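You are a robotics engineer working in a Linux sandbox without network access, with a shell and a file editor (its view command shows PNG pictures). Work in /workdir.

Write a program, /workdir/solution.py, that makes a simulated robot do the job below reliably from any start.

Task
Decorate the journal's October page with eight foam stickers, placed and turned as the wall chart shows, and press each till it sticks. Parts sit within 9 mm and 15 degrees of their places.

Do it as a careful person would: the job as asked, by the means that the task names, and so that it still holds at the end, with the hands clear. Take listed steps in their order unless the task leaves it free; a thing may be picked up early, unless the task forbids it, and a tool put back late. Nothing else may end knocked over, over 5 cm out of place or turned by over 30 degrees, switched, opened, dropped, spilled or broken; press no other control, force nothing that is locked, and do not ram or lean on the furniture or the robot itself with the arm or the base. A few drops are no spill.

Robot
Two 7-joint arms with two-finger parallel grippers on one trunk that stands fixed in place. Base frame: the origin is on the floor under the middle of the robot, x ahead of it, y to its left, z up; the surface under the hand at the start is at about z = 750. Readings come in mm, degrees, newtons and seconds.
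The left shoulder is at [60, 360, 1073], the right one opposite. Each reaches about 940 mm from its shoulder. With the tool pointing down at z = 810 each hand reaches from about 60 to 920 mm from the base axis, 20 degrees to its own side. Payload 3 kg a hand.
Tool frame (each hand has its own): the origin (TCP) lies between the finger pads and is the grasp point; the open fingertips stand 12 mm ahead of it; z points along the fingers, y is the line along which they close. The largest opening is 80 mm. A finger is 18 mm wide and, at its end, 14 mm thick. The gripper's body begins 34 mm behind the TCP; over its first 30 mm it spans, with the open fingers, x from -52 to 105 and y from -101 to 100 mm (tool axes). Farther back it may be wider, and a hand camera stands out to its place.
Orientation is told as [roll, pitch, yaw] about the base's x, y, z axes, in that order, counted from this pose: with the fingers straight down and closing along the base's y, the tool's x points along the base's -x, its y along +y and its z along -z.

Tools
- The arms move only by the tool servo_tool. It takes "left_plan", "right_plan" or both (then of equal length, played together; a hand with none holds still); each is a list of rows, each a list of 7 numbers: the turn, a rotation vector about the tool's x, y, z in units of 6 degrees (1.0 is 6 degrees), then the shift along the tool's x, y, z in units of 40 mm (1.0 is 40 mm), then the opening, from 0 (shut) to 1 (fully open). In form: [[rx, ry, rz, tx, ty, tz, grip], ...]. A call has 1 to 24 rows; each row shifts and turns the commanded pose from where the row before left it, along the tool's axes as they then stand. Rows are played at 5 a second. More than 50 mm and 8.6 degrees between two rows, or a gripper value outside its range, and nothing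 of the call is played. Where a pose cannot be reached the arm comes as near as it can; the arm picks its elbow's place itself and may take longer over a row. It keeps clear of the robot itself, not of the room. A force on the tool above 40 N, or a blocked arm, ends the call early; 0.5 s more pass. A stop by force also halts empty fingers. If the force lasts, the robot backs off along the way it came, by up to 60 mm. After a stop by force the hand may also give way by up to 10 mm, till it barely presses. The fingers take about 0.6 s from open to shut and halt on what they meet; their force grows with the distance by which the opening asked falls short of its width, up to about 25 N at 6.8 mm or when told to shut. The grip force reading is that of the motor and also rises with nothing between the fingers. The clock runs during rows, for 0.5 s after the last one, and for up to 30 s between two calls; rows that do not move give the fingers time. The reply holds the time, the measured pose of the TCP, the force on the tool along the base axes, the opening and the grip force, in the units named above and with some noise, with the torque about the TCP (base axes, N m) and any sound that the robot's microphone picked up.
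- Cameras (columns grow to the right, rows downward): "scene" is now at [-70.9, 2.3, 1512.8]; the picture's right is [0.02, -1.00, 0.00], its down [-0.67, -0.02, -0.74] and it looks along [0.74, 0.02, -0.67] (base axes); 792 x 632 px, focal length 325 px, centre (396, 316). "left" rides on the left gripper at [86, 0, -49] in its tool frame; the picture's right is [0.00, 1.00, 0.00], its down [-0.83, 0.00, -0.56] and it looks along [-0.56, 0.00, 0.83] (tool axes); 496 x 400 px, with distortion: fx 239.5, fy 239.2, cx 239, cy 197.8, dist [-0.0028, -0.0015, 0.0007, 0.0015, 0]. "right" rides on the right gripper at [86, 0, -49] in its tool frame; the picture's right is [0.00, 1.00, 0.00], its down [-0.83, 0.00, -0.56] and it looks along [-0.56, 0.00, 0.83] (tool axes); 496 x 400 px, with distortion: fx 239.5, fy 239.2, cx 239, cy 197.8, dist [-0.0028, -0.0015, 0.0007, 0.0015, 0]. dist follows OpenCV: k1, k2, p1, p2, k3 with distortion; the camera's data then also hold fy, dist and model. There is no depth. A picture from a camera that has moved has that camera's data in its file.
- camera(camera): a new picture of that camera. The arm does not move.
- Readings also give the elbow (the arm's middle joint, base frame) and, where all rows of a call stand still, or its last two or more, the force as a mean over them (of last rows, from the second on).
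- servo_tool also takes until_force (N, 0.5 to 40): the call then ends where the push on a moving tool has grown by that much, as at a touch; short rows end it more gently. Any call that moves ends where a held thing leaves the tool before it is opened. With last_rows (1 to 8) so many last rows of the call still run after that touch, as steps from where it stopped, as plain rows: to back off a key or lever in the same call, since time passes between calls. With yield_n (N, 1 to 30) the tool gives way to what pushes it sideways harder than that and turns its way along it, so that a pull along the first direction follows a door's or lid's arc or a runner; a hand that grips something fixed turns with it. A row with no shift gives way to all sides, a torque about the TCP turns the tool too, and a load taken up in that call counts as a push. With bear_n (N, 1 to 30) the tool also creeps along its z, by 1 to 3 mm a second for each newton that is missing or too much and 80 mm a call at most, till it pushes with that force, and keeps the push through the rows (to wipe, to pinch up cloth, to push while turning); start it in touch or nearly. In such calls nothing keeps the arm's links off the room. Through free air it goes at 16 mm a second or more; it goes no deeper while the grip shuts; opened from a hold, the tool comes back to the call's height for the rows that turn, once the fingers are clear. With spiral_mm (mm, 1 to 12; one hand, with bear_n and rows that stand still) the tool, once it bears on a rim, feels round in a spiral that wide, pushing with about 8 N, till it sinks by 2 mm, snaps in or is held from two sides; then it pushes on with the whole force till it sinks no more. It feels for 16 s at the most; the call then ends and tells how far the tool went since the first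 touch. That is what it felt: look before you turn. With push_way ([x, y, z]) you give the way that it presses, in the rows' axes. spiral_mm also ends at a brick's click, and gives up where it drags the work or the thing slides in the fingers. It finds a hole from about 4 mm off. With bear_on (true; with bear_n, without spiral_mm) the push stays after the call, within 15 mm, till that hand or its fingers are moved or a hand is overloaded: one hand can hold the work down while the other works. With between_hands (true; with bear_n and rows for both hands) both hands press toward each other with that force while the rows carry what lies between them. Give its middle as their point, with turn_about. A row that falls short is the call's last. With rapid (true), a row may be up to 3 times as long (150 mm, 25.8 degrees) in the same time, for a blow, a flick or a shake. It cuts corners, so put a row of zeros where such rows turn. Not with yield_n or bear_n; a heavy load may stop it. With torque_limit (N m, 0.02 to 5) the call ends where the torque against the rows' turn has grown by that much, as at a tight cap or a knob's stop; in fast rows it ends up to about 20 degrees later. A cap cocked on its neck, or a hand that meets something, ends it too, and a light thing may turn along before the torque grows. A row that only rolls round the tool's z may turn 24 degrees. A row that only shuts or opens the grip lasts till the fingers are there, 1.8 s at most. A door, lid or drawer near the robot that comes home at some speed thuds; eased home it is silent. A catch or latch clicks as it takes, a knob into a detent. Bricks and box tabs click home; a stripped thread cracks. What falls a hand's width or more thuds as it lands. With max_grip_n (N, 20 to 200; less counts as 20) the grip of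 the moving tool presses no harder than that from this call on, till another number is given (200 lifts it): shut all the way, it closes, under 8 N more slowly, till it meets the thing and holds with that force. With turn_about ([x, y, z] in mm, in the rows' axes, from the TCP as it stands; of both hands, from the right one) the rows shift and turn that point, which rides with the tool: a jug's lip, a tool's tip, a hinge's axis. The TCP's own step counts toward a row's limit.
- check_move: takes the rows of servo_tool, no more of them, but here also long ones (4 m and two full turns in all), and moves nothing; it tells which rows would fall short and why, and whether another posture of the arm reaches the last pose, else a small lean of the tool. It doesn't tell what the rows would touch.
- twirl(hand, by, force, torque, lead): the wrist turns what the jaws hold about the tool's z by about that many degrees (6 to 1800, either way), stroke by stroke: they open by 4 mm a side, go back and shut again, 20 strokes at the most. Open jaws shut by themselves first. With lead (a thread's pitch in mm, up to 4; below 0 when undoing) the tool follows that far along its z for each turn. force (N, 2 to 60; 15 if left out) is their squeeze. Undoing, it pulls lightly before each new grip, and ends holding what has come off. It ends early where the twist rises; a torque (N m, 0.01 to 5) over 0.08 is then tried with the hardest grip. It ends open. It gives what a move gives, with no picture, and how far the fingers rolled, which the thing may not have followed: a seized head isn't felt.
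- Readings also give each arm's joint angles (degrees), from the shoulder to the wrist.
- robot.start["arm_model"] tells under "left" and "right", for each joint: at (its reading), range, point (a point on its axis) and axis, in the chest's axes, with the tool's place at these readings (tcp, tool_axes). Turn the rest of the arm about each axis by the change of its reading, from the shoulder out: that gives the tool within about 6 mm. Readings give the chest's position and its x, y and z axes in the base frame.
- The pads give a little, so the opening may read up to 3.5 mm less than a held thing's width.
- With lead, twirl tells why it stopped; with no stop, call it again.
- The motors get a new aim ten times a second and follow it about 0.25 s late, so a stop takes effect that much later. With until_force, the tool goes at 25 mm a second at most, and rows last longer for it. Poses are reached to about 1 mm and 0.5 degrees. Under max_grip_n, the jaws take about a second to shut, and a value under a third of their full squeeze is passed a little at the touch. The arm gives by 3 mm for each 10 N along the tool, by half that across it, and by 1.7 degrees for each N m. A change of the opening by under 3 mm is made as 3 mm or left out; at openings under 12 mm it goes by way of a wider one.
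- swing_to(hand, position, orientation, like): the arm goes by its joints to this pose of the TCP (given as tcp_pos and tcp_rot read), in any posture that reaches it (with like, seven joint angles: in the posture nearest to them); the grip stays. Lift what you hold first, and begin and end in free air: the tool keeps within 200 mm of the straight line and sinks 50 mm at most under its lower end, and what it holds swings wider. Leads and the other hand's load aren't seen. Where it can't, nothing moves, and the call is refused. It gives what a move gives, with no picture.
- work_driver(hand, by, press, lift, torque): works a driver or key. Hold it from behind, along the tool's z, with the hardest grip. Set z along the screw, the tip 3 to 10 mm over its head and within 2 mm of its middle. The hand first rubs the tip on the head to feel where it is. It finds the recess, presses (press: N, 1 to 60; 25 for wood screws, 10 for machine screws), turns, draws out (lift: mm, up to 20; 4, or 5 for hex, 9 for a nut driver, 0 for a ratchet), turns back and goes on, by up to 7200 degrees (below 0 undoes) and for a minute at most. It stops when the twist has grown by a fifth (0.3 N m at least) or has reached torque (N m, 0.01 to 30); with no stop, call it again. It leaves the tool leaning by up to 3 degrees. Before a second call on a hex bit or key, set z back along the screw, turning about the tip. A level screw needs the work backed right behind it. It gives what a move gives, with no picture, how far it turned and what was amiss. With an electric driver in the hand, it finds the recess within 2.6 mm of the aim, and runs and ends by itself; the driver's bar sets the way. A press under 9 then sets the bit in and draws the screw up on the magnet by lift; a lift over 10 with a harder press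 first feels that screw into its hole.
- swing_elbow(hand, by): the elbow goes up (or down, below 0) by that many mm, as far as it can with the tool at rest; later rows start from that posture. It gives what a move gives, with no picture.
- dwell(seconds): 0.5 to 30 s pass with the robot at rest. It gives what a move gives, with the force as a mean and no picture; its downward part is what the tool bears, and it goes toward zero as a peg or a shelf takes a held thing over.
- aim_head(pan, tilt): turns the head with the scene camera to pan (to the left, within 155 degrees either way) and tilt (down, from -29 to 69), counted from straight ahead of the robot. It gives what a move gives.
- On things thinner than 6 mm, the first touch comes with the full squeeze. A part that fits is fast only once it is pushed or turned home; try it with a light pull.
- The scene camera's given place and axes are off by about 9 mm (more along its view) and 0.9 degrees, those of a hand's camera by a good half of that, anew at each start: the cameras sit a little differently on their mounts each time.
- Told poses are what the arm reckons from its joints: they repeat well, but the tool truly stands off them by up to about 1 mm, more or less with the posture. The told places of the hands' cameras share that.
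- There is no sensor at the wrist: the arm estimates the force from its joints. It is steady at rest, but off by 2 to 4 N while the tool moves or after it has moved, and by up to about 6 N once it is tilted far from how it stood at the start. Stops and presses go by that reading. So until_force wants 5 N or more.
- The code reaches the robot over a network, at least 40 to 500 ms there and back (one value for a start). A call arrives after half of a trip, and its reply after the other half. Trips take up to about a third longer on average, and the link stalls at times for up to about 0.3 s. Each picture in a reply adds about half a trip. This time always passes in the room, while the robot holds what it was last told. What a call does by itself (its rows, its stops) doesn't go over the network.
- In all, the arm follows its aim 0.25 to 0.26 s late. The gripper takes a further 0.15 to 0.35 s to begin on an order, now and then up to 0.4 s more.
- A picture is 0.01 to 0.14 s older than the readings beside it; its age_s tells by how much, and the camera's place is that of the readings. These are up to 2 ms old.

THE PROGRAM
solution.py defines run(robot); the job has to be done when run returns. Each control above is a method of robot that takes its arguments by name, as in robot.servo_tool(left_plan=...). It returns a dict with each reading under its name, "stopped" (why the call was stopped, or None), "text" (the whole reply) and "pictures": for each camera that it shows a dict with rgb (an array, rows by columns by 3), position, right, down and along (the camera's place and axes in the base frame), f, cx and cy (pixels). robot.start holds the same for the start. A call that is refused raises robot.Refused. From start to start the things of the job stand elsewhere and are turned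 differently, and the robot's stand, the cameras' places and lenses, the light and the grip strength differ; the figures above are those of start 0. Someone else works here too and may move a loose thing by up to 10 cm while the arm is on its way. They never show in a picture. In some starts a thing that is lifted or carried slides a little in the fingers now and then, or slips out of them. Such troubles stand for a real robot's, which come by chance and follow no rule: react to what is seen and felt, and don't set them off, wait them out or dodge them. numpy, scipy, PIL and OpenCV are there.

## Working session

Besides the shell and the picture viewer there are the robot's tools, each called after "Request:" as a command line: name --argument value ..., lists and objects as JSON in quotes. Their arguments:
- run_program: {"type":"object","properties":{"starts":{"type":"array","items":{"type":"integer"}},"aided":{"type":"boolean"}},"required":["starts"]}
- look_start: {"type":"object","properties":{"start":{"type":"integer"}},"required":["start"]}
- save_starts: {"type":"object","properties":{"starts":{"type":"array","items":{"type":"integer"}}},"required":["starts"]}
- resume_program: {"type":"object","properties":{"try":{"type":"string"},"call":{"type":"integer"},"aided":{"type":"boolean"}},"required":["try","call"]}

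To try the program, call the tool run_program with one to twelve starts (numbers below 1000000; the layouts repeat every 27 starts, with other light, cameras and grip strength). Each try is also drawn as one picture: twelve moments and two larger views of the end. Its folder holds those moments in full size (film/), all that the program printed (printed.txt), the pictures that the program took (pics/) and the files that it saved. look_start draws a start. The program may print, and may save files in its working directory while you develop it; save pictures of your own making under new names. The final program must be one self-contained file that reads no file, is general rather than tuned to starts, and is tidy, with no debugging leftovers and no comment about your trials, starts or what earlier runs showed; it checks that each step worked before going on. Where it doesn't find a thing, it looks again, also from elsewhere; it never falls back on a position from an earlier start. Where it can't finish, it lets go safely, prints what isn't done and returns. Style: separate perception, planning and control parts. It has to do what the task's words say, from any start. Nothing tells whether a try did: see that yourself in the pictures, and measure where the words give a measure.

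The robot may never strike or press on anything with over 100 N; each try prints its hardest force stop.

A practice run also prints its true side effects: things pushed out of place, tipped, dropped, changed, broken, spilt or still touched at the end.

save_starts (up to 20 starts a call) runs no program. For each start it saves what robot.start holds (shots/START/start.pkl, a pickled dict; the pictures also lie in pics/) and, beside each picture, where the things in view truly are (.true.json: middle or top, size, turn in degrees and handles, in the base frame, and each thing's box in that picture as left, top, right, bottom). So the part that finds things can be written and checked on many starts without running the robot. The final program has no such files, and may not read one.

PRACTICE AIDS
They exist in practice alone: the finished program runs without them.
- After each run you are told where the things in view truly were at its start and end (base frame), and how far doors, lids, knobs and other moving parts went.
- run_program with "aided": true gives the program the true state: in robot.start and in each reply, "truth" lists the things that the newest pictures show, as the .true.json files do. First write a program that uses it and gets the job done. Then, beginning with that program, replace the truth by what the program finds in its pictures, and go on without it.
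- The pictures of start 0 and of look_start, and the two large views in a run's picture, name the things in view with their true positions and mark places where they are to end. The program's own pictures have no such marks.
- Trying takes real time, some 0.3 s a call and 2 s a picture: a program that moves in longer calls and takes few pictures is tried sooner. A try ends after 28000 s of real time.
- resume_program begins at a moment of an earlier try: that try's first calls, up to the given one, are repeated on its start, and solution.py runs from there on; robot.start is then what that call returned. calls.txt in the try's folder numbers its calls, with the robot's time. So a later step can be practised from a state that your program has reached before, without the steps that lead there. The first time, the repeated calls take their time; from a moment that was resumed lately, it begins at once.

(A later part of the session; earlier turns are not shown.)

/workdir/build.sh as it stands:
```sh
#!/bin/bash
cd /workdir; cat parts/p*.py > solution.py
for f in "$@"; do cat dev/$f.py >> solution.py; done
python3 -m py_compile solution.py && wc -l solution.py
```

View /workdir/runs/032_start3000/film.png

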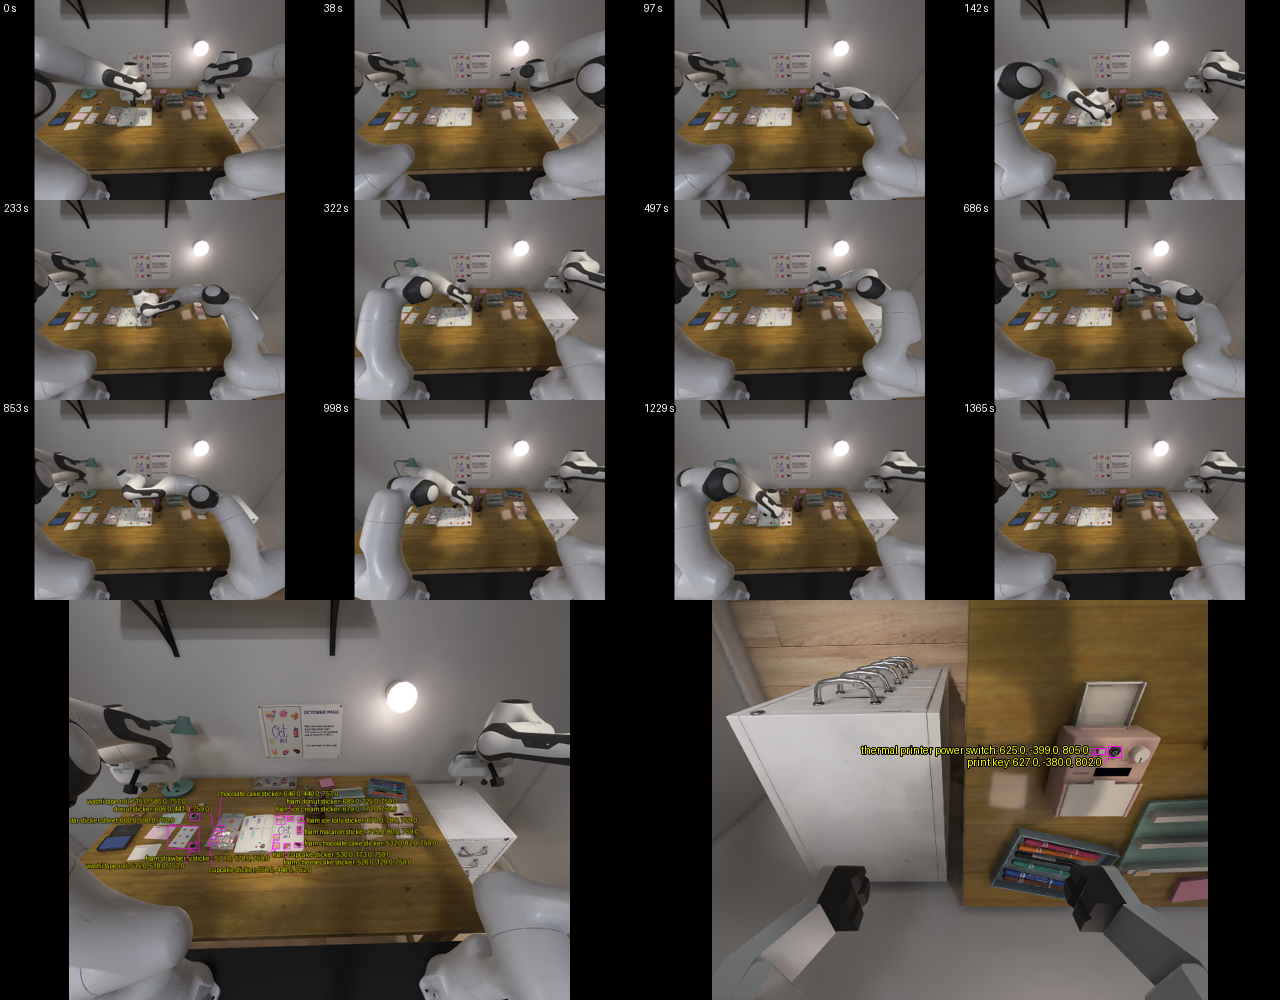

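```bash
cd /workdir && ./build.sh debug && cat parts/p6*
```

```text
2279 solution.py


# ---------------------------------------------------------------------------------------------
# Planning: what the arms can reach and where they fit
# ---------------------------------------------------------------------------------------------

SHOULDER = {"left": np.array([60.0, 360.0, 1073.0]), "right": np.array([60.0, -360.0, 1073.0])}
PARKED = {"left": np.array([585.0, 570.0, 1030.0, 0.0, 0.0]),
          "right": np.array([585.0, -570.0, 1030.0, 0.0, 0.0])}
PARKED_JOINTS = [-22.0, 5.0, 0.0, 120.0, 0.0, 55.0, -22.0]
HANDS_APART = 290.0     # between the working hand and the parked one
MIDDLE_TWIST = {"left": -45.0, "right": 45.0}   # of the last joint's range, from the arm's plane
MOST_TWIST = 152.0
UPPER_ARM, FOREARM, FOREARM_KINK = 326.6, 392.8, 12.1
WRIST_HEIGHT, WRIST_OFFSET = 207.0, 88.0
LEAST_STRETCH, MOST_STRETCH = 300.0, 712.0      # from shoulder to wrist
TILTS = (0.0, 8.0, -8.0, 14.0, -14.0, 20.0, -20.0, 25.0, -25.0, 32.0, 40.0)
CARRY_Z = RAIL_Z + 34.0
HOVER = 35.0


def box_surface(low, high):
    spans = [np.linspace(a, b, int(np.ceil((b - a) / 16.0)) + 1) for a, b in zip(low, high)]
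    points = np.array(list(product(*spans)))
    return points[np.any((points == low) | (points == high), 1)]


# The hand's surface in tool axes: body, side box, camera and its stalk, flange, button housing.
HAND_POINTS = np.concatenate([
    box_surface((-23, -102, -108), (23, 102, -34)),
    box_surface((-52, -16, -80), (-28, 16, -45)),
    box_surface((74, -22, -84), (106, 22, -52)),
    box_surface((28, -5, -92), (76, 5, -78)),
    *(at_height(45.0 * heading(np.arange(0.0, 360.0, 20.0)), z) for z in (-105, -125, -145, -165)),
    box_surface((-36, -90, -160), (36, -45, -110)),
])
# The fingers with what they may hold, and their tips, which may pass closer over the rack.
FINGER_POINTS = box_surface((-22, -54, -34), (22, 54, -4))
TIP_POINTS = box_surface((-16, -54, TIP_REACH), (16, 54, TIP_REACH))


def subdivided(waypoints, most_mm, most_degrees):
    """Poses along straight legs between waypoints, the first left out."""
    poses = []
    for start, end in zip(waypoints, waypoints[1:]):
        count = max(np.linalg.norm((end - start)[:3]) / most_mm,
                    np.linalg.norm((end - start)[3:]) / most_degrees, 1)
        poses.extend(np.linspace(start, end, int(np.ceil(count)) + 1)[1:])
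    return np.array(poses)


def twist_of(hand, poses):
    return poses[..., 3] - bearing(poses[..., :2] - SHOULDER[hand][:2]) - MIDDLE_TWIST[hand]


def within_twist(hand, poses):
    """The same poses, with whole turns added to their yaw as the last joint needs them."""
    twist = twist_of(hand, poses)
    return poses + (wrapped(twist) - twist)[..., None] * [0, 0, 0, 1, 0]


def posture(hand, poses):
    """With the elbow up: the wrist's place, the forearm's direction, and the wrist's bend."""
    pointing = tool_axes(poses)[..., 2]
    above = poses[:, :3] - WRIST_HEIGHT * pointing
    forearm = level = unit((above - SHOULDER[hand]) * [1, 1, 0])
    for _ in range(3):
        ahead = forearm + 0.5 * level
        ahead = unit(ahead - np.sum(ahead * pointing, 1, keepdims=True) * pointing)
        wrist = above - WRIST_OFFSET * ahead
        span = wrist - SHOULDER[hand]
        stretch = np.linalg.norm(span, axis=1)
        cosine = (FOREARM ** 2 + stretch ** 2 - UPPER_ARM ** 2) / (2 * FOREARM * stretch)
        dip = (np.arccos(np.clip(cosine, -1, 1)) - np.arcsin(span[:, 2] / stretch)
               + np.radians(FOREARM_KINK))
        level = unit(span * [1, 1, 0])
        forearm = level * np.cos(dip)[:, None] - np.outer(np.sin(dip), [0, 0, 1])
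    return wrist, forearm, np.degrees(np.arcsin(np.sum(forearm * ahead, 1)))


def reach_costs(hand, poses):
    """0 for poses that are comfortably reached, infinite for those that aren't reached."""
    wrist, _, bend = posture(hand, poses)
    stretch = np.linalg.norm(wrist - SHOULDER[hand], axis=1)
    twist = np.abs(twist_of(hand, poses))
    apart = np.linalg.norm(poses[:, :2] - PARKED[hand][:2] * [1, -1], axis=1)
    excesses = [stretch - MOST_STRETCH + 22, LEAST_STRETCH + 22 - stretch, 15 - bend,
                twist - MOST_TWIST + 15, HANDS_APART + 22 - apart]
    cost = np.sum((np.maximum(excesses, 0) / 15) ** 2, 0)
    reached = (LEAST_STRETCH < stretch) & (stretch < MOST_STRETCH)
    reached &= (bend > -12) & (twist < MOST_TWIST) & (apart > HANDS_APART)
    return np.where(reached, cost, np.inf)


def clearances(hand, poses, obstacles, points=HAND_POINTS):
    """Least distance of hand, wrist and forearm from what stands on the desk."""
    axes = tool_axes(poses)
    surface = poses[:, None, :3] + points @ axes.transpose(0, 2, 1)
    wrist, forearm, _ = posture(hand, poses)
    balls = [(poses[:, :3] - WRIST_HEIGHT * axes[..., 2], 52), (wrist, 62),
             (wrist - 90 * forearm, 70), (wrist - 180 * forearm, 75)]
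    return np.min([obstacles.gap(surface).min(1)]
                  + [obstacles.gap(middle) - radius for middle, radius in balls], 0)


def travel_clearances(hand, poses, obstacles):
    """The same with the fingers, whose tips keep some more room over tall things."""
    tips = poses[:, None, :3] + TIP_POINTS @ tool_axes(poses).transpose(0, 2, 1)
    tips[..., 2] = np.maximum(tips[..., 2] - 18.0, RAIL_Z + 40.0)
    return np.minimum(clearances(hand, poses, obstacles, np.r_[HAND_POINTS, FINGER_POINTS]),
                      obstacles.gap(tips).min(1))


def pose_costs(hand, poses, obstacles, measure=clearances):
    cost = reach_costs(hand, poses)
    reached = np.isfinite(cost)
    gap = measure(hand, poses[reached], obstacles)
    cost[reached] += np.where(gap > 2, (np.maximum(18 - gap, 0) / 8) ** 3, np.inf)
    return cost


def approach_costs(hand, poses, obstacles):
    """The cost of poses that are come to from a little above."""
    cost = pose_costs(hand, poses, obstacles)
    fits = np.isfinite(cost)
    cost[fits] = np.maximum(cost[fits], pose_costs(hand, raised(poses[fits], 15.0), obstacles))
    return cost


def way_up(hand, pose, rise, obstacles):
    """A pose above another, a little aside if that keeps the hand clearer; and the way's gap."""
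    shifts = np.r_[[[0.0, 0.0]], min(0.4 * rise, 20.0) * heading(np.arange(0.0, 360.0, 45.0))]
    tops = raised(pose, rise) + np.pad(shifts, ((0, 0), (0, 3)))
    ways = np.linspace(pose, tops, 7)[1:]
    gaps = clearances(hand, ways.reshape(-1, 5), obstacles).reshape(ways.shape[:2])
    merit = np.minimum(gaps, 14.0).mean(0) - 0.5 * shifts.any(1)
    best = np.argmax(merit - np.minimum(reach_costs(hand, tops), 50.0))
    return tops[best], gaps[:, best].min()


def hover_over(hand, pose, obstacles):
    """Where the last look before a contact is taken: higher where the camera hangs low."""
    rise = max(HOVER - min(pose[4], 0.0), CARRY_Z + 6.0 - pose[2])
    return way_up(hand, pose, rise, obstacles)[0]


def room_below(poses, obstacles):
    """How far the TCP is from standing over anything taller than the rack."""
    return obstacles.gap(at_height(poses[:, :2], RAIL_Z + 25.0))


def level_route(hand, start, goal, obstacles, floor, margin, berth):
    """Waypoints up to a height, around what stands in the way, and down; or None.

    The hand keeps a margin from all things, and what it holds a berth from being over tall
    ones. Near an end of the route, it need not do better than that end itself.
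    """
    ends, gaps = zip(*(way_up(hand, end, max(floor - end[2], 0.0), obstacles)
                       for end in (start, goal)))
    own_gaps = clearances(hand, np.array([start, goal]), obstacles)
    if floor > CARRY_Z and np.any(gaps < np.minimum(own_gaps - 1.5, margin)):
        return None
    first, last = ends = np.array(ends)
    end_gaps = travel_clearances(hand, ends, obstacles)
    berth = min(berth, *room_below(ends, obstacles) - 1.5)
    strained = np.isinf(reach_costs(hand, ends))

    def passable(one, other):
        poses = subdivided([one, other], 15.0, 6.0)
        from_ends = np.linalg.norm(poses[:, None, :3] - ends[:, :3], axis=2)
        needed = np.minimum(margin, np.min(end_gaps - 1.5 + 0.1 * from_ends, 1))
        excused = np.any(from_ends[:, strained] < 100.0, 1)
        return (np.all(np.isfinite(reach_costs(hand, poses)) | excused)
                and room_below(poses, obstacles).min() >= berth
                and np.all(travel_clearances(hand, poses, obstacles) >= needed))

    if passable(first, last):
        return [first, last, goal]
    rings = (radius * heading(np.arange(0.0, 360.0, 45.0)) for radius in (60, 130, 210, 300))
    shifts = np.pad(np.r_[[[0.0, 0.0]], *rings], ((0, 0), (0, 3)))
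    exits = [pose for pose in first + shifts if passable(first, pose)]
    entries = [pose for pose in last + shifts if passable(pose, last)]
    routes = [[first, one, other, last, goal] for one, other in product(exits, entries)]
    routes.sort(key=lambda route: np.linalg.norm(np.diff(route, axis=0)[:, :3], axis=1).sum())
    return next((route for route in routes if passable(route[1], route[2])), None)


def plan_route(hand, start, goal, obstacles, carrying):
    """Waypoints from one pose to another, as low as the things on the desk allow."""
    berth, over_all = 12.0 if carrying else -np.inf, obstacles.highest + 60.0
    for limits in ((CARRY_Z, 25.0, berth), (CARRY_Z, 14.0, berth), (CARRY_Z + 40, 14.0, berth),
                   (over_all - 65, 14.0, berth), (over_all, 14.0, berth), (over_all, 14.0, -np.inf),
                   (CARRY_Z + 40, 5.0, -np.inf), (CARRY_Z, 5.0, -np.inf)):
        route = level_route(hand, start, goal, obstacles, *limits)
        if route:
            return route
    raise OutOfReach(f"the {hand} arm has no free way")


def aimed_poses(target, distance, yaws, tilts):
    """Poses whose camera has the target at this distance, in the part that no finger hides."""
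    poses = np.pad(grid(yaws, tilts).reshape(-1, 2), ((0, 0), (3, 0)))
    slant = np.radians(CAMERA_SLANT - 9.0 - poses[:, 4])
    sight = np.c_[heading(poses[:, 3]) * np.sin(slant)[:, None], -np.cos(slant)]
    poses[:, :3] = target - distance * sight - tool_axes(poses) @ CAMERA_AT
    return poses


def plan_view(hand, target, distance, obstacles, like, steadiness=0.3):
    """Cost and pose of a steep, clear view of a point, turned not far from a given pose."""
    yaws = like[3] + np.arange(-180.0, 180.0, 15.0)
    tilts = np.r_[like[4], np.arange(-15.0, 31.0, 10.0)]
    farther = np.array([1.0, 1.2, 1.45])
    poses = np.concatenate([aimed_poses(target, distance * by, yaws, tilts) for by in farther])
    poses = within_twist(hand, poses)
    cost = pose_costs(hand, poses, obstacles, travel_clearances)
    cost += np.repeat(4.0 * (farther - 1), len(poses) // len(farther))
    cost += ((CAMERA_SLANT - 9.0 - poses[:, 4]) / 30) ** 2
    cost += steadiness * np.abs(poses[:, 3:] - like[3:]) @ [1 / 60, 1 / 20]
    eyes = poses[:, :3] + tool_axes(poses) @ CAMERA_AT
    sight_lines = target + np.linspace(0.25, 0.95, 12)[:, None, None] * (eyes - target)
    cost += 3.0 * np.clip(1.0 - obstacles.gap(sight_lines).min(0) / 15.0, 0.0, 1.0)
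    cost[poses[:, 2] < target[2] + 50] = np.inf
    return cost.min(), poses[cost.argmin()]


# ---------------------------------------------------------------------------------------------
# Planning: how the fingers meet a sticker
# ---------------------------------------------------------------------------------------------

PICK_PLAY = 4.5      # between a finger that comes down and the sticker beside it
RELEASE_PLAY = 2.0   # the same when the finger leaves
SQUASH = 6.0         # the most by which the opening asked falls short of a sticker's width
DEPTHS = (0.0, 2.5, 5.0, 7.5)     # of the fingertips under a sticker that they take
LIFTS = (0.0, THICKNESS + 1.0)    # of fingertips that let go: on the page, or over neighbours
PAD_SWELL = 1.5      # by which a pad stands out behind its tip, where deep grips hold
TOPPLING_TILT = 80.0
TOPPLING_Z = TABLE_Z + 56.0       # as low as the gripper's body then allows
STROKE = 175.0                    # the way of a hand that lets a sticker topple

# A contact: the TCP's place and the hand's yaw in the sticker's axes, the hand's tilt, how deep
# the fingers go under the sticker, the span that they must clear, and the sticker's width
# between the pads.
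CONTACT = np.dtype([(name, float) for name in
                    ("x", "y", "yaw", "tilt", "depth", "span", "width", "cost")])


def alone(contact):
    return np.rec.array([tuple(contact)], CONTACT)


def tip_span(tilt, height):
    """From where to where a finger reaches ahead of the TCP, up to a height over its tip."""
    angle = np.radians(np.maximum(np.abs(tilt), 1e-3))
    edge = FINGER_HALF_WIDTH * np.cos(angle) - TIP_REACH * np.sin(angle)
    near = edge - np.minimum(height / np.tan(angle), 2 * FINGER_HALF_WIDTH * np.cos(angle))
    far = edge + height * np.tan(angle)
    return np.where(tilt >= 0, [near, far], [-far, -near])


def tilt_cost(tilt):
    return (tilt / (22.0 if tilt > 0 else 16.0)) ** 2


def flanks(outline, yaw):
    """Functions for how far a sticker reaches to the left and to the right of a hand's heading."""
    ahead, left = turned(outline, -yaw).T
    order = np.roll(np.arange(len(ahead)), -ahead.argmin())
    split = ahead[order].argmax()
    sides = sorted((order[:split + 1], order[:split - 1:-1]), key=lambda side: -left[side].mean())
    return [lambda at, side=side, sign=sign: np.interp(at, ahead[side], sign * left[side])
            for side, sign in zip(sides, (1, -1))]


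def holding_costs(sides, swivelled, stations):
    """For pads at rows of stations along the flanks: how readily the sticker gets out of them."""
    bearing_at, slopes, lengths, width = [], [], [], 0.0
    for flank in sides:
        reach = flank(stations)
        dent = np.maximum(reach - reach.max(1, keepdims=True) + 2.0, 0)
        share = dent / dent.sum(1, keepdims=True)
        bearing_at.append(np.sum(share * stations, 1))
        slopes.append(np.sum(share * (flank(stations + 1) - flank(stations - 1)) / 2, 1))
        lengths.append(dent.mean(1) / 2.0 * np.ptp(stations[0]))
        width += reach.max(1)
    skew = (bearing_at[0] - bearing_at[1]) / np.maximum(width, 1.0)
    slide = np.maximum(np.abs(slopes[0] + skew), np.abs(slopes[1] - skew))
    narrowest = np.min([one(stations).max(1) + other(stations).max(1)
                        for one, other in swivelled], 0)
    cost = ((slide / 0.2) ** 2 + 1.85 * np.maximum(width - narrowest, 0)
            + 1.0 - np.max(lengths, 0) / 24 - np.min(lengths, 0) / 36)
    cost = (cost + ndimage.maximum_filter1d(cost, 5)) / 2    # the hand may be a little off
    return cost + 1.5 * np.maximum(cost - 2.0, 0) + (np.mean(bearing_at, 0) / 10) ** 2


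@lru_cache(maxsize=None)
def grip_contacts(side):
    """Edge grips all round a sticker: across its middle, and deep ones also toward its ends."""
    contacts, middles = [], np.arange(-18.0, 18.1, 1.5)
    across_middle, *toward_ends = (np.abs(middles - middle) <= reach for middle, reach in
                                   ((0, 6), (-10, 1), (10, 1), (-14, 1), (14, 1)))
    for yaw in np.arange(0.0, 360.0, 6.0):
        left, right = flanks(side.outline, yaw)
        swivelled = [flanks(side.outline, yaw + by) for by in (-10, -5, 5, 10)]
        ahead = turned(side.outline, -yaw)[:, 0]
        off_the_end = (middles < ahead.min() + 6.0) | (middles > ahead.max() - 6.0)
        for tilt, depth in product(TILTS, DEPTHS):
            # Where nothing supports an edge, only a pad that reaches under it can hold it.
            pad = np.linspace(*tip_span(tilt, depth - 1.0 if depth else 2.5), 13)
            tcps = middles - pad.mean()
            costs = holding_costs((left, right), swivelled, tcps[:, None] + pad)
            for part in [across_middle, *(toward_ends if depth else [])]:
                allowed = np.where(part & ~off_the_end, costs, np.inf)
                cost, tcp = allowed.min(), tcps[allowed.argmin()]
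                if cost > (20.0 if part is across_middle else 12.0):
                    continue
                reaches = left(tcp + pad).max(), right(tcp + pad).max()
                aside = (reaches[0] - reaches[1]) / 2
                swept = tcp + np.linspace(*tip_span(tilt, depth + 4.5) + [-1.5, 1.5], 13)
                span = 2 * max(left(swept).max() - aside, right(swept).max() + aside)
                contacts.append((*turned([tcp, aside], yaw), yaw, tilt, depth,
                                 span + 2 * PAD_SWELL * (depth > 0), sum(reaches),
                                 cost + tilt_cost(tilt) + 0.04 * depth * (depth - 11.5)))
    return np.rec.array(contacts, CONTACT)


def press_contacts():
    """Ways to set the shut fingertips on a sticker's middle, or close to it."""
    ways = product(np.arange(0.0, 360.0, 6.0), TILTS, (0.0, -3.0, 3.0, -6.0, 6.0))
    return np.rec.array([(*turned([aside - tip_span(tilt, 0.5).mean(), 0.0], yaw), yaw, tilt,
                          0, 0, 0, tilt_cost(tilt) + (aside / 4.0) ** 2)
                         for yaw, tilt, aside in ways], CONTACT)


def contact_poses(hand, contacts, place):
    """Poses of these contacts, with the fingertips level with the sticker's underside."""
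    xy = place.outward(np.stack([contacts.x, contacts.y], -1))
    z = place.z - THICKNESS + tip_depth(contacts.tilt)
    poses = np.stack([xy[..., 0], xy[..., 1], z, place.turn + contacts.yaw, contacts.tilt], -1)
    return within_twist(hand, poses)


def finger_costs(contacts, poses, clutter, play):
    """Cost of bringing the fingertips close to low things, given as points on their tops."""
    tips = poses[:, 2:3] - tip_depth(poses[:, 4:])
    near = np.linalg.norm(clutter[:, :2] - poses[:, :2].mean(0), axis=1) < 70
    clutter = clutter[near & (clutter[:, 2] > tips.min() + 1.0)]
    ahead, left = np.moveaxis(turned(clutter[:, :2] - poses[:, None, :2], -poses[:, 3:4]), -1, 0)
    over_tips = clutter[:, 2] - tips
    back, front = tip_span(poses[:, 4:], np.maximum(over_tips, 0.0) + 0.5)
    inner = (contacts.width[:, None] - SQUASH) / 2
    outer = contacts.span[:, None] / 2 + play + FINGER_THICKNESS
    gaps = np.max([back - ahead, ahead - front, inner - np.abs(left), np.abs(left) - outer], 0)
    gap = np.where(over_tips > 1.0, gaps, np.inf).min(1, initial=10.0)
    return np.where(gap > 0.5, (np.maximum(5.0 - gap, 0) / 2) ** 2, 40.0 - 5.0 * gap)


class Surroundings(NamedTuple):
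    obstacles: Obstacles
    clutter: np.ndarray     # points on the tops of the low things that the fingers must keep off


def on_rail(place):
    return abs(place.z - RAIL_Z - THICKNESS) < 0.01


def picking_costs(hand, grips, place, around):
    """Only on a rail can the fingers reach under a sticker, which gives the surer hold."""
    if on_rail(place):
        cost = (grips.depth == 0) * (3.0 + (grips.tilt / 9.0) ** 2)
    else:
        cost = np.where(grips.depth == 0, 0.0, np.inf)
    poses = contact_poses(hand, grips, place)
    poses[:, 2] -= grips.depth
    fits = np.isfinite(cost)
    cost[fits] += approach_costs(hand, poses[fits], around.obstacles)
    fits = np.isfinite(cost)
    if fits.any():
        cost[fits] += finger_costs(grips[fits], poses[fits], around.clutter, PICK_PLAY)
    return cost


def leaning_costs(grips, place, level):
    """The cost of gripping a leaning sticker as if it lay at a level place.

    Both edges between the pads should stand well over the fingertips, and about equally high.
    """
    if not place.lean:
        return np.zeros(len(grips))
    ahead = heading(place.turn + grips.yaw)
    pads = place.outward(np.c_[grips.x, grips.y]) + (ahead.T * tip_span(grips.tilt, 2.5).mean(0)).T
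    half = turned(ahead, 90.0) * grips.width[:, None] / 2
    edges = np.array([place.face_height(pads + half), place.face_height(pads - half)])
    hold = edges.min(0) - level.z + THICKNESS
    slope = np.ptp(edges, axis=0) / grips.width
    cost = (np.maximum(5.5 - hold, 0) / 1.2) ** 2 + (slope / 0.15) ** 2
    return np.where(hold > 1.5, cost + (place.offset_from(level)[0] / 5.0) ** 2, np.inf)


def release_costs(grips, poses, around):
    """For each of the lifts: the cost of letting go there, with the fall that follows."""
    return np.array([finger_costs(grips, raised(poses, lift), around.clutter, RELEASE_PLAY)
                     + lift * (lift + 2 * grips.depth) / 30.0 for lift in LIFTS])


def laying_costs(hand, grips, place, around):
    poses = contact_poses(hand, grips, place)
    cost = approach_costs(hand, poses, around.obstacles)
    fits = np.isfinite(cost)
    if fits.any():
        cost[fits] += release_costs(grips[fits], poses[fits], around).min(0)
    return cost


def toppling_costs(hand, grips, place):
    """A sticker doesn't get upright in a hand that took it with its camera raised."""
    twist = twist_of(hand, contact_poses(hand, grips, place))
    return np.where(grips.tilt <= 0, (twist / 100.0) ** 4, np.inf)


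def upright_over(poses):
    """Where the hand is tilted before a stroke, and raised again after it."""
    return raised(poses, 60.0) * [1, 1, 1, 1, 0]


def plan_stroke(hand, start, spots, taken, obstacles):
    """The ends of a backward stroke with nearly level fingers over one of some spots.

    It runs across the arm's plane, which keeps the wrist off the table; and beside the things
    that have taken places there, but not so far from them that the table might end.
    """
    strokes, costs, things = [], [], cKDTree(taken)
    for spot, aside in product(spots, (-120, -105, -90, -75, -60, 60, 75, 90, 105, 120)):
        yaw = bearing(spot - SHOULDER[hand][:2]) + aside
        middle = within_twist(hand, np.r_[spot, TOPPLING_Z, yaw, TOPPLING_TILT])
        poses = middle + np.outer(np.linspace(-0.5, 0.5, 5), np.r_[STROKE * heading(yaw), 0, 0, 0])
        room, wrist = things.query(poses[1:, :2])[0], posture(hand, poses)[0][-1]
        excesses = [70.0 - room.min(), room.max() - 170.0, 200.0 - wrist[0],
                    np.linalg.norm(wrist - SHOULDER[hand]) - MOST_STRETCH + 80.0,
                    np.abs(twist_of(hand, poses)).max() - 110.0, abs(abs(aside) - 90.0) / 3]
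        strokes.append(poses[[0, -1]])
        costs.append(pose_costs(hand, np.r_[poses, upright_over(poses)], obstacles).max()
                     + np.sum((np.maximum(excesses, 0) / 15) ** 2)
                     + np.linalg.norm(poses[0, :2] - start[:2]) / 200)
    if not np.isfinite(min(costs)):
        raise Failure("there is no room to turn it over")
    return strokes[np.argmin(costs)]


class Choice(NamedTuple):
    cost: float
    hand: str
    contact: np.record


def cheapest(costs, contacts):
    """The best of the contacts, given their costs for each hand."""
    return min((Choice(cost.min(), hand, contacts[cost.argmin()]) for hand, cost in costs.items()),
               key=lambda choice: choice.cost)


RELAY_COST = 1.2


def plan_transfer(grips, at_source, at_end, rests, around, most_cost):
    """The grip for a sticker's next move, from each hand's costs at its source and at its end.

    Where no grip suits both, the sticker is first laid on one of the resting places; that place
    is returned too, else None.
    """
    def leg(known, other_costs, rest, keep):
        choices = []
        for hand in HANDS:
            best = np.argsort(known[hand])[:keep]
            cost = known[hand][best] + other_costs(hand, grips[best], rest, around)
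            choices.append(cheapest({hand: cost}, grips[best]))
        return min(choices, key=lambda choice: choice.cost)

    firsts = {hand: grips.cost + at_source[hand] for hand in HANDS}
    seconds = {hand: np.where(grips.depth, np.inf, grips.cost + at_end[hand]) for hand in HANDS}
    direct = cheapest({hand: firsts[hand] + at_end[hand] for hand in HANDS}, grips)
    total, best = direct.cost, (direct, None)
    least = RELAY_COST + sum(min(map(np.min, costs.values())) for costs in (firsts, seconds))
    for rest in rests:
        if total <= least + 0.3:
            break
        first = leg(firsts, laying_costs, rest, 40)
        cost = RELAY_COST + first.cost + leg(seconds, picking_costs, rest, 30).cost
        if cost < total:
            total, best = cost, (first, rest)
    if total >= most_cost:
        raise Impasse("no grip on it is within reach and clear of other things")
    return best
```

Request:
run_program --starts '[3000,3010,3011]' --aided true

```text
start 3000: the program ran to its end; ended at 829 s after 433 calls; force stops 0; side effects: none; picture: runs/033_start3000/film.png
truly, at the start (base frame, mm): foam ice cream sticker middle [881.0, -170.0, 780.0], turned -90.0 degrees; foam donut sticker middle [752.0, -114.0, 780.0], turned -90.0 degrees; foam ice lolly sticker middle [812.0, -114.0, 780.0], turned -90.0 degrees; foam macaron sticker middle [880.0, -114.0, 780.0], turned -90.0 degrees; foam cupcake sticker middle [753.0, -226.0, 780.0], turned -90.0 degrees; foam cheesecake sticker middle [813.0, -170.0, 780.0], turned -90.0 degrees; foam chocolate cake sticker middle [813.0, -226.0, 780.0], turned -90.0 degrees; foam strawberry sticker middle [753.0, -170.0, 780.0], turned -90.0 degrees; magenta gel pen cap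 middle [658.0, 3.0, 885.0], turned 67.0 degrees; pink highlighter cap middle [675.0, 35.0, 866.0], turned 77.0 degrees; grey fineliner cap middle [704.0, 47.0, 879.0], turned 170.0 degrees; striped planet sticker middle [521.0, 229.0, 766.0], turned -90.0 degrees; slim teal star sticker middle [540.0, 243.0, 766.0], turned -90.0 degrees; black fineliner cap middle [669.0, -21.0, 879.0], turned 64.0 degrees; october page middle [605.0, 129.0, 757.0], turned to -0.0 degrees (shut 0.0, open 178.0); coral sunburst sticker middle [519.0, 255.0, 766.0], turned -90.0 degrees
truly, at the end (base frame, mm): foam ice cream sticker middle [678.0, 171.0, 759.0], turned -80.0 degrees; foam donut sticker middle [689.0, 126.0, 759.0], turned -93.0 degrees; foam ice lolly sticker middle [681.0, 81.0, 759.0], turned -106.0 degrees; foam macaron sticker middle [615.0, 80.0, 759.0], turned -90.0 degrees; foam cupcake sticker middle [530.0, 175.0, 759.0], turned -71.0 degrees; foam cheesecake sticker middle [525.0, 130.0, 759.0], turned -89.0 degrees; foam chocolate cake sticker middle [531.0, 82.0, 759.0], turned -111.0 degrees; foam strawberry sticker middle [575.0, 181.0, 759.0], turned -90.0 degrees; star sticker sheet middle [600.0, 590.0, 750.0], turned -97.0 degrees; washi tape roll middle [535.0, 518.0, 757.0], turned -20.0 degrees; thermal printer power switch middle [625.0, -399.0, 805.0], slid to 0.0 (shut 0.0, open 10.0); cupcake sticker middle [558.0, 448.0, 762.0], turned -94.0 degrees; donut sticker middle [606.0, 441.0, 759.0], turned -94.0 degrees; print key middle [627.0, -380.0, 802.0], slid to -0.0 (shut 0.0, open 2.0); washi tape roll middle [715.0, 585.0, 757.0], turned -90.0 degrees; chocolate cake sticker middle [646.0, 440.0, 757.0], turned -94.0 degrees
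truly, parts that move: october page turns from 0 (shut) to 178 (open) degrees: -0 at the start, -0 to -0 on the way, -0 at the end; thermal printer design dial turns from -45 (shut) to 45 (open) degrees: -0 at the start, -0 to -0 on the way, -0 at the end; thermal printer power switch slides from 0 (shut) to 10 (open) mm: 0 at the start, 0 to 0 on the way, 0 at the end; print key slides from 0 (shut) to 2 (open) mm: -0 at the start, -0 to -0 on the way, -0 at the end; thermal printer lid turns from 0 (shut) to 105 (open) degrees: -0 at the start, -0 to -0 on the way, -0 at the end; tracker page fold turns from 0 (shut) to 60 (open) degrees: -0.6 at the start, -0.7 to -0.6 on the way, -0.7 at the end; tracker page fold turns from 0 (shut) to 60 (open) degrees: 0 at the start, 0 to 0 on the way, 0 at the end; tracker page fold turns from 0 (shut) to 60 (open) degrees: 0 at the start, 0 to 0.2 on the way, 0.2 at the end
Done: the sticker for 28 mm from the page's left and 30 mm from its top, off by 1.9 mm and 0 degrees.
Done: the sticker for 77 mm from the page's left and 24 mm from its top, off by 2.5 mm and 4 degrees.
Done: the sticker for 120 mm from the page's left and 33 mm from its top, off by 2.1 mm and 3 degrees.
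Done: the sticker for 119 mm from the page's left and 99 mm from its top, off by 0.9 mm and 0 degrees.
Done: the sticker for 19 mm from the page's left and 135 mm from its top, off by 1.7 mm and 1 degrees.
Done: the sticker for 23 mm from the page's left and 183 mm from its top, off by 0.4 mm and 2 degrees.
Done: the sticker for 68 mm from the page's left and 185 mm from its top, off by 1.1 mm and 0 degrees.
Done: the sticker for 117 mm from the page's left and 180 mm from its top, off by 2.1 mm and 1 degrees.

start 3010: the program ran to its end; ended at 1431 s after 831 calls; force stops 0; side effects: none; picture: runs/033_start3010/film.png
truly, at the start (base frame, mm): foam ice cream sticker middle [817.0, -88.0, 780.0], turned -87.0 degrees; foam donut sticker middle [686.0, -39.0, 780.0], turned -87.0 degrees; foam ice lolly sticker middle [746.0, -36.0, 780.0], turned -87.0 degrees; foam macaron sticker middle [814.0, -32.0, 780.0], turned -87.0 degrees; foam cupcake sticker middle [692.0, -150.0, 780.0], turned -87.0 degrees; foam cheesecake sticker middle [749.0, -91.0, 780.0], turned -87.0 degrees; foam chocolate cake sticker middle [752.0, -147.0, 780.0], turned -87.0 degrees; foam strawberry sticker middle [689.0, -95.0, 780.0], turned -87.0 degrees; grey fineliner cap middle [704.0, 147.0, 879.0], turned 170.0 degrees; magenta gel pen cap middle [658.0, 103.0, 885.0], turned 67.0 degrees; pink highlighter cap middle [675.0, 135.0, 866.0], turned 77.0 degrees; black fineliner cap middle [669.0, 79.0, 879.0], turned 64.0 degrees; mint highlighter cap middle [728.0, 125.0, 866.0], turned 119.0 degrees; blue fineliner cap middle [693.0, 68.0, 879.0], turned 82.0 degrees; lilac highlighter cap middle [724.0, 85.0, 866.0], turned 78.0 degrees; grey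 fineliner middle [703.0, 138.0, 824.0], turned 170.0 degrees
truly, at the end (base frame, mm): foam ice cream sticker middle [679.0, 271.0, 759.0], turned -79.0 degrees; foam donut sticker middle [688.0, 225.0, 759.0], turned -89.0 degrees; foam ice lolly sticker middle [682.0, 183.0, 759.0], turned -109.0 degrees; foam macaron sticker middle [615.0, 180.0, 759.0], turned -89.0 degrees; foam cupcake sticker middle [530.0, 275.0, 759.0], turned -68.0 degrees; foam cheesecake sticker middle [524.0, 231.0, 759.0], turned -87.0 degrees; foam chocolate cake sticker middle [531.0, 182.0, 759.0], turned -108.0 degrees; foam strawberry sticker middle [576.0, 282.0, 759.0], turned -89.0 degrees; donut sticker middle [606.0, 541.0, 759.0], turned -94.0 degrees; washi tape roll middle [535.0, 618.0, 757.0], turned -20.0 degrees; sticker pack middle [633.0, 509.0, 757.0], turned -94.0 degrees; sticker book cover middle [570.0, 495.0, 757.0], turned to -0.0 degrees (shut 0.0, open 175.0); macaron sticker middle [562.0, 479.0, 761.0], turned -91.0 degrees; ice cream sticker middle [617.0, 486.0, 758.0], turned -94.0 degrees; sticker book middle [570.0, 495.0, 753.0], turned -93.0 degrees; ice lolly sticker middle [681.0, 506.0, 754.0], turned -88.0 degrees
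truly, parts that move: thermal printer design dial turns from -45 (shut) to 45 (open) degrees: -0 at the start, -0 to -0 on the way, -0 at the end; print key slides from 0 (shut) to 2 (open) mm: -0 at the start, -0 to -0 on the way, -0 at the end; sticker book cover turns from 0 (shut) to 175 (open) degrees: -0 at the start, -0 to -0 on the way, -0 at the end; thermal printer power switch slides from 0 (shut) to 10 (open) mm: 0 at the start, 0 to 0 on the way, 0 at the end; sticker sheet fold turns from 0 (shut) to 70 (open) degrees: 0 at the start, 0 to 0 on the way, 0 at the end; sticker pack end flap turns from 0 (shut) to 178 (open) degrees: -0 at the start, -0 to -0 on the way, -0 at the end; sticker sheet fold turns from 0 (shut) to 70 (open) degrees: -0 at the start, -0 to -0 on the way, -0 at the end; sticker sheet fold turns from 0 (shut) to 70 (open) degrees: 0 at the start, 0 to 0 on the way, -0 at the end
Done: the sticker for 28 mm from the page's left and 30 mm from its top, off by 1.8 mm and 0 degrees.
Done: the sticker for 77 mm from the page's left and 24 mm from its top, off by 1.6 mm and 0 degrees.
Done: the sticker for 120 mm from the page's left and 33 mm from its top, off by 1.4 mm and 1 degrees.
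Done: the sticker for 119 mm from the page's left and 99 mm from its top, off by 1.3 mm and 0 degrees.
Done: the sticker for 19 mm from the page's left and 135 mm from its top, off by 2.1 mm and 1 degrees.
Done: the sticker for 23 mm from the page's left and 183 mm from its top, off by 0.4 mm and 1 degrees.
Done: the sticker for 68 mm from the page's left and 185 mm from its top, off by 2.9 mm and 2 degrees.
Done: the sticker for 117 mm from the page's left and 180 mm from its top, off by 2.2 mm and 2 degrees.

start 3011: the program ran to its end; ended at 2196 s after 1064 calls; force stops 1, the hardest at 40 N; side effects: pencil was pushed out of place; picture: runs/033_start3011/film.png
truly, at the start (base frame, mm): foam ice cream sticker middle [851.0, 14.0, 780.0], turned -89.0 degrees; foam donut sticker middle [721.0, 67.0, 780.0], turned -89.0 degrees; foam ice lolly sticker middle [781.0, 68.0, 780.0], turned -89.0 degrees; foam macaron sticker middle [849.0, 69.0, 780.0], turned -89.0 degrees; foam cupcake sticker middle [724.0, -45.0, 780.0], turned -89.0 degrees; foam cheesecake sticker middle [783.0, 12.0, 780.0], turned -89.0 degrees; foam chocolate cake sticker middle [784.0, -44.0, 780.0], turned -89.0 degrees; foam strawberry sticker middle [723.0, 11.0, 780.0], turned -89.0 degrees; magenta gel pen cap middle [658.0, 203.0, 885.0], turned 67.0 degrees; pink highlighter cap middle [675.0, 235.0, 866.0], turned 77.0 degrees; grey fineliner cap middle [704.0, 247.0, 879.0], turned 170.0 degrees; black fineliner cap middle [669.0, 179.0, 879.0], turned 64.0 degrees; blue fineliner cap middle [693.0, 168.0, 879.0], turned 82.0 degrees; mint highlighter cap middle [728.0, 225.0, 866.0], turned 119.0 degrees; lilac highlighter cap middle [724.0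, 185.0, 866.0], turned 78.0 degrees; magenta gel pen middle [668.0, 204.0, 827.0], turned 67.0 degrees
truly, at the end (base frame, mm): foam ice cream sticker middle [880.0, 16.0, 759.0], turned -95.0 degrees; foam donut sticker middle [688.0, 323.0, 759.0], turned -86.0 degrees; foam ice lolly sticker middle [680.0, 281.0, 759.0], turned -113.0 degrees; foam macaron sticker middle [613.0, 281.0, 759.0], turned -90.0 degrees; foam cupcake sticker middle [529.0, 375.0, 759.0], turned -69.0 degrees; foam cheesecake sticker middle [523.0, 330.0, 759.0], turned -88.0 degrees; foam chocolate cake sticker middle [530.0, 285.0, 759.0], turned -109.0 degrees; foam strawberry sticker middle [575.0, 380.0, 759.0], turned -90.0 degrees; macaron sticker middle [563.0, 579.0, 761.0], turned -91.0 degrees; cheesecake sticker middle [557.0, 618.0, 762.0], turned -94.0 degrees; ice cream sticker middle [617.0, 586.0, 758.0], turned -94.0 degrees; sticker book cover middle [570.0, 595.0, 757.0], turned to -0.0 degrees (shut 0.0, open 175.0); tracker page fold middle [606.0, 522.0, 758.0], turned to 0.9 degrees (shut 0.0, open 60.0); sticker book middle [570.0, 595.0, 753.0], turned -93.0 degrees; sticker pack middle [633.0, 609.0, 757.0], turned -94.0 degrees; cupcake sticker middle [558.0, 648.0, 762.0], turned -94.0 degrees
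truly, parts that move: thermal printer power switch slides from 0 (shut) to 10 (open) mm: 0 at the start, 0 to 0 on the way, 0 at the end; thermal printer design dial turns from -45 (shut) to 45 (open) degrees: -0 at the start, -0 to -0 on the way, -0 at the end; print key slides from 0 (shut) to 2 (open) mm: -0 at the start, -0 to -0 on the way, -0 at the end; sticker book cover turns from 0 (shut) to 175 (open) degrees: -0 at the start, -0 to -0 on the way, -0 at the end; tracker page fold turns from 0 (shut) to 60 (open) degrees: 0.9 at the start, 0 to 0.9 on the way, 0.9 at the end; thermal printer lid turns from 0 (shut) to 105 (open) degrees: -0 at the start, -0 to -0 on the way, -0 at the end; october page turns from 0 (shut) to 178 (open) degrees: -0 at the start, -0 to -0 on the way, -0 at the end; tracker page turns from 0 (shut) to 124 (open) degrees: -0.3 at the start, -1.2 to -0.3 on the way, -1.2 at the end
Not done: the sticker for 28 mm from the page's left and 30 mm from its top: no grip on it is within reach and clear of other things.
Done: the sticker for 77 mm from the page's left and 24 mm from its top, off by 1.8 mm and 4 degrees.
Done: the sticker for 120 mm from the page's left and 33 mm from its top, off by 2.0 mm and 4 degrees.
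Done: the sticker for 119 mm from the page's left and 99 mm from its top, off by 0.3 mm and 0 degrees.
Done: the sticker for 19 mm from the page's left and 136 mm from its top, off by 0.1 mm and 0 degrees.
Done: the sticker for 23 mm from the page's left and 183 mm from its top, off by 0.5 mm and 0 degrees.
Done: the sticker for 68 mm from the page's left and 185 mm from its top, off by 1.7 mm and 1 degrees.
Done: the sticker for 117 mm from the page's left and 180 mm from its top, off by 1.9 mm and 1 degrees.
```

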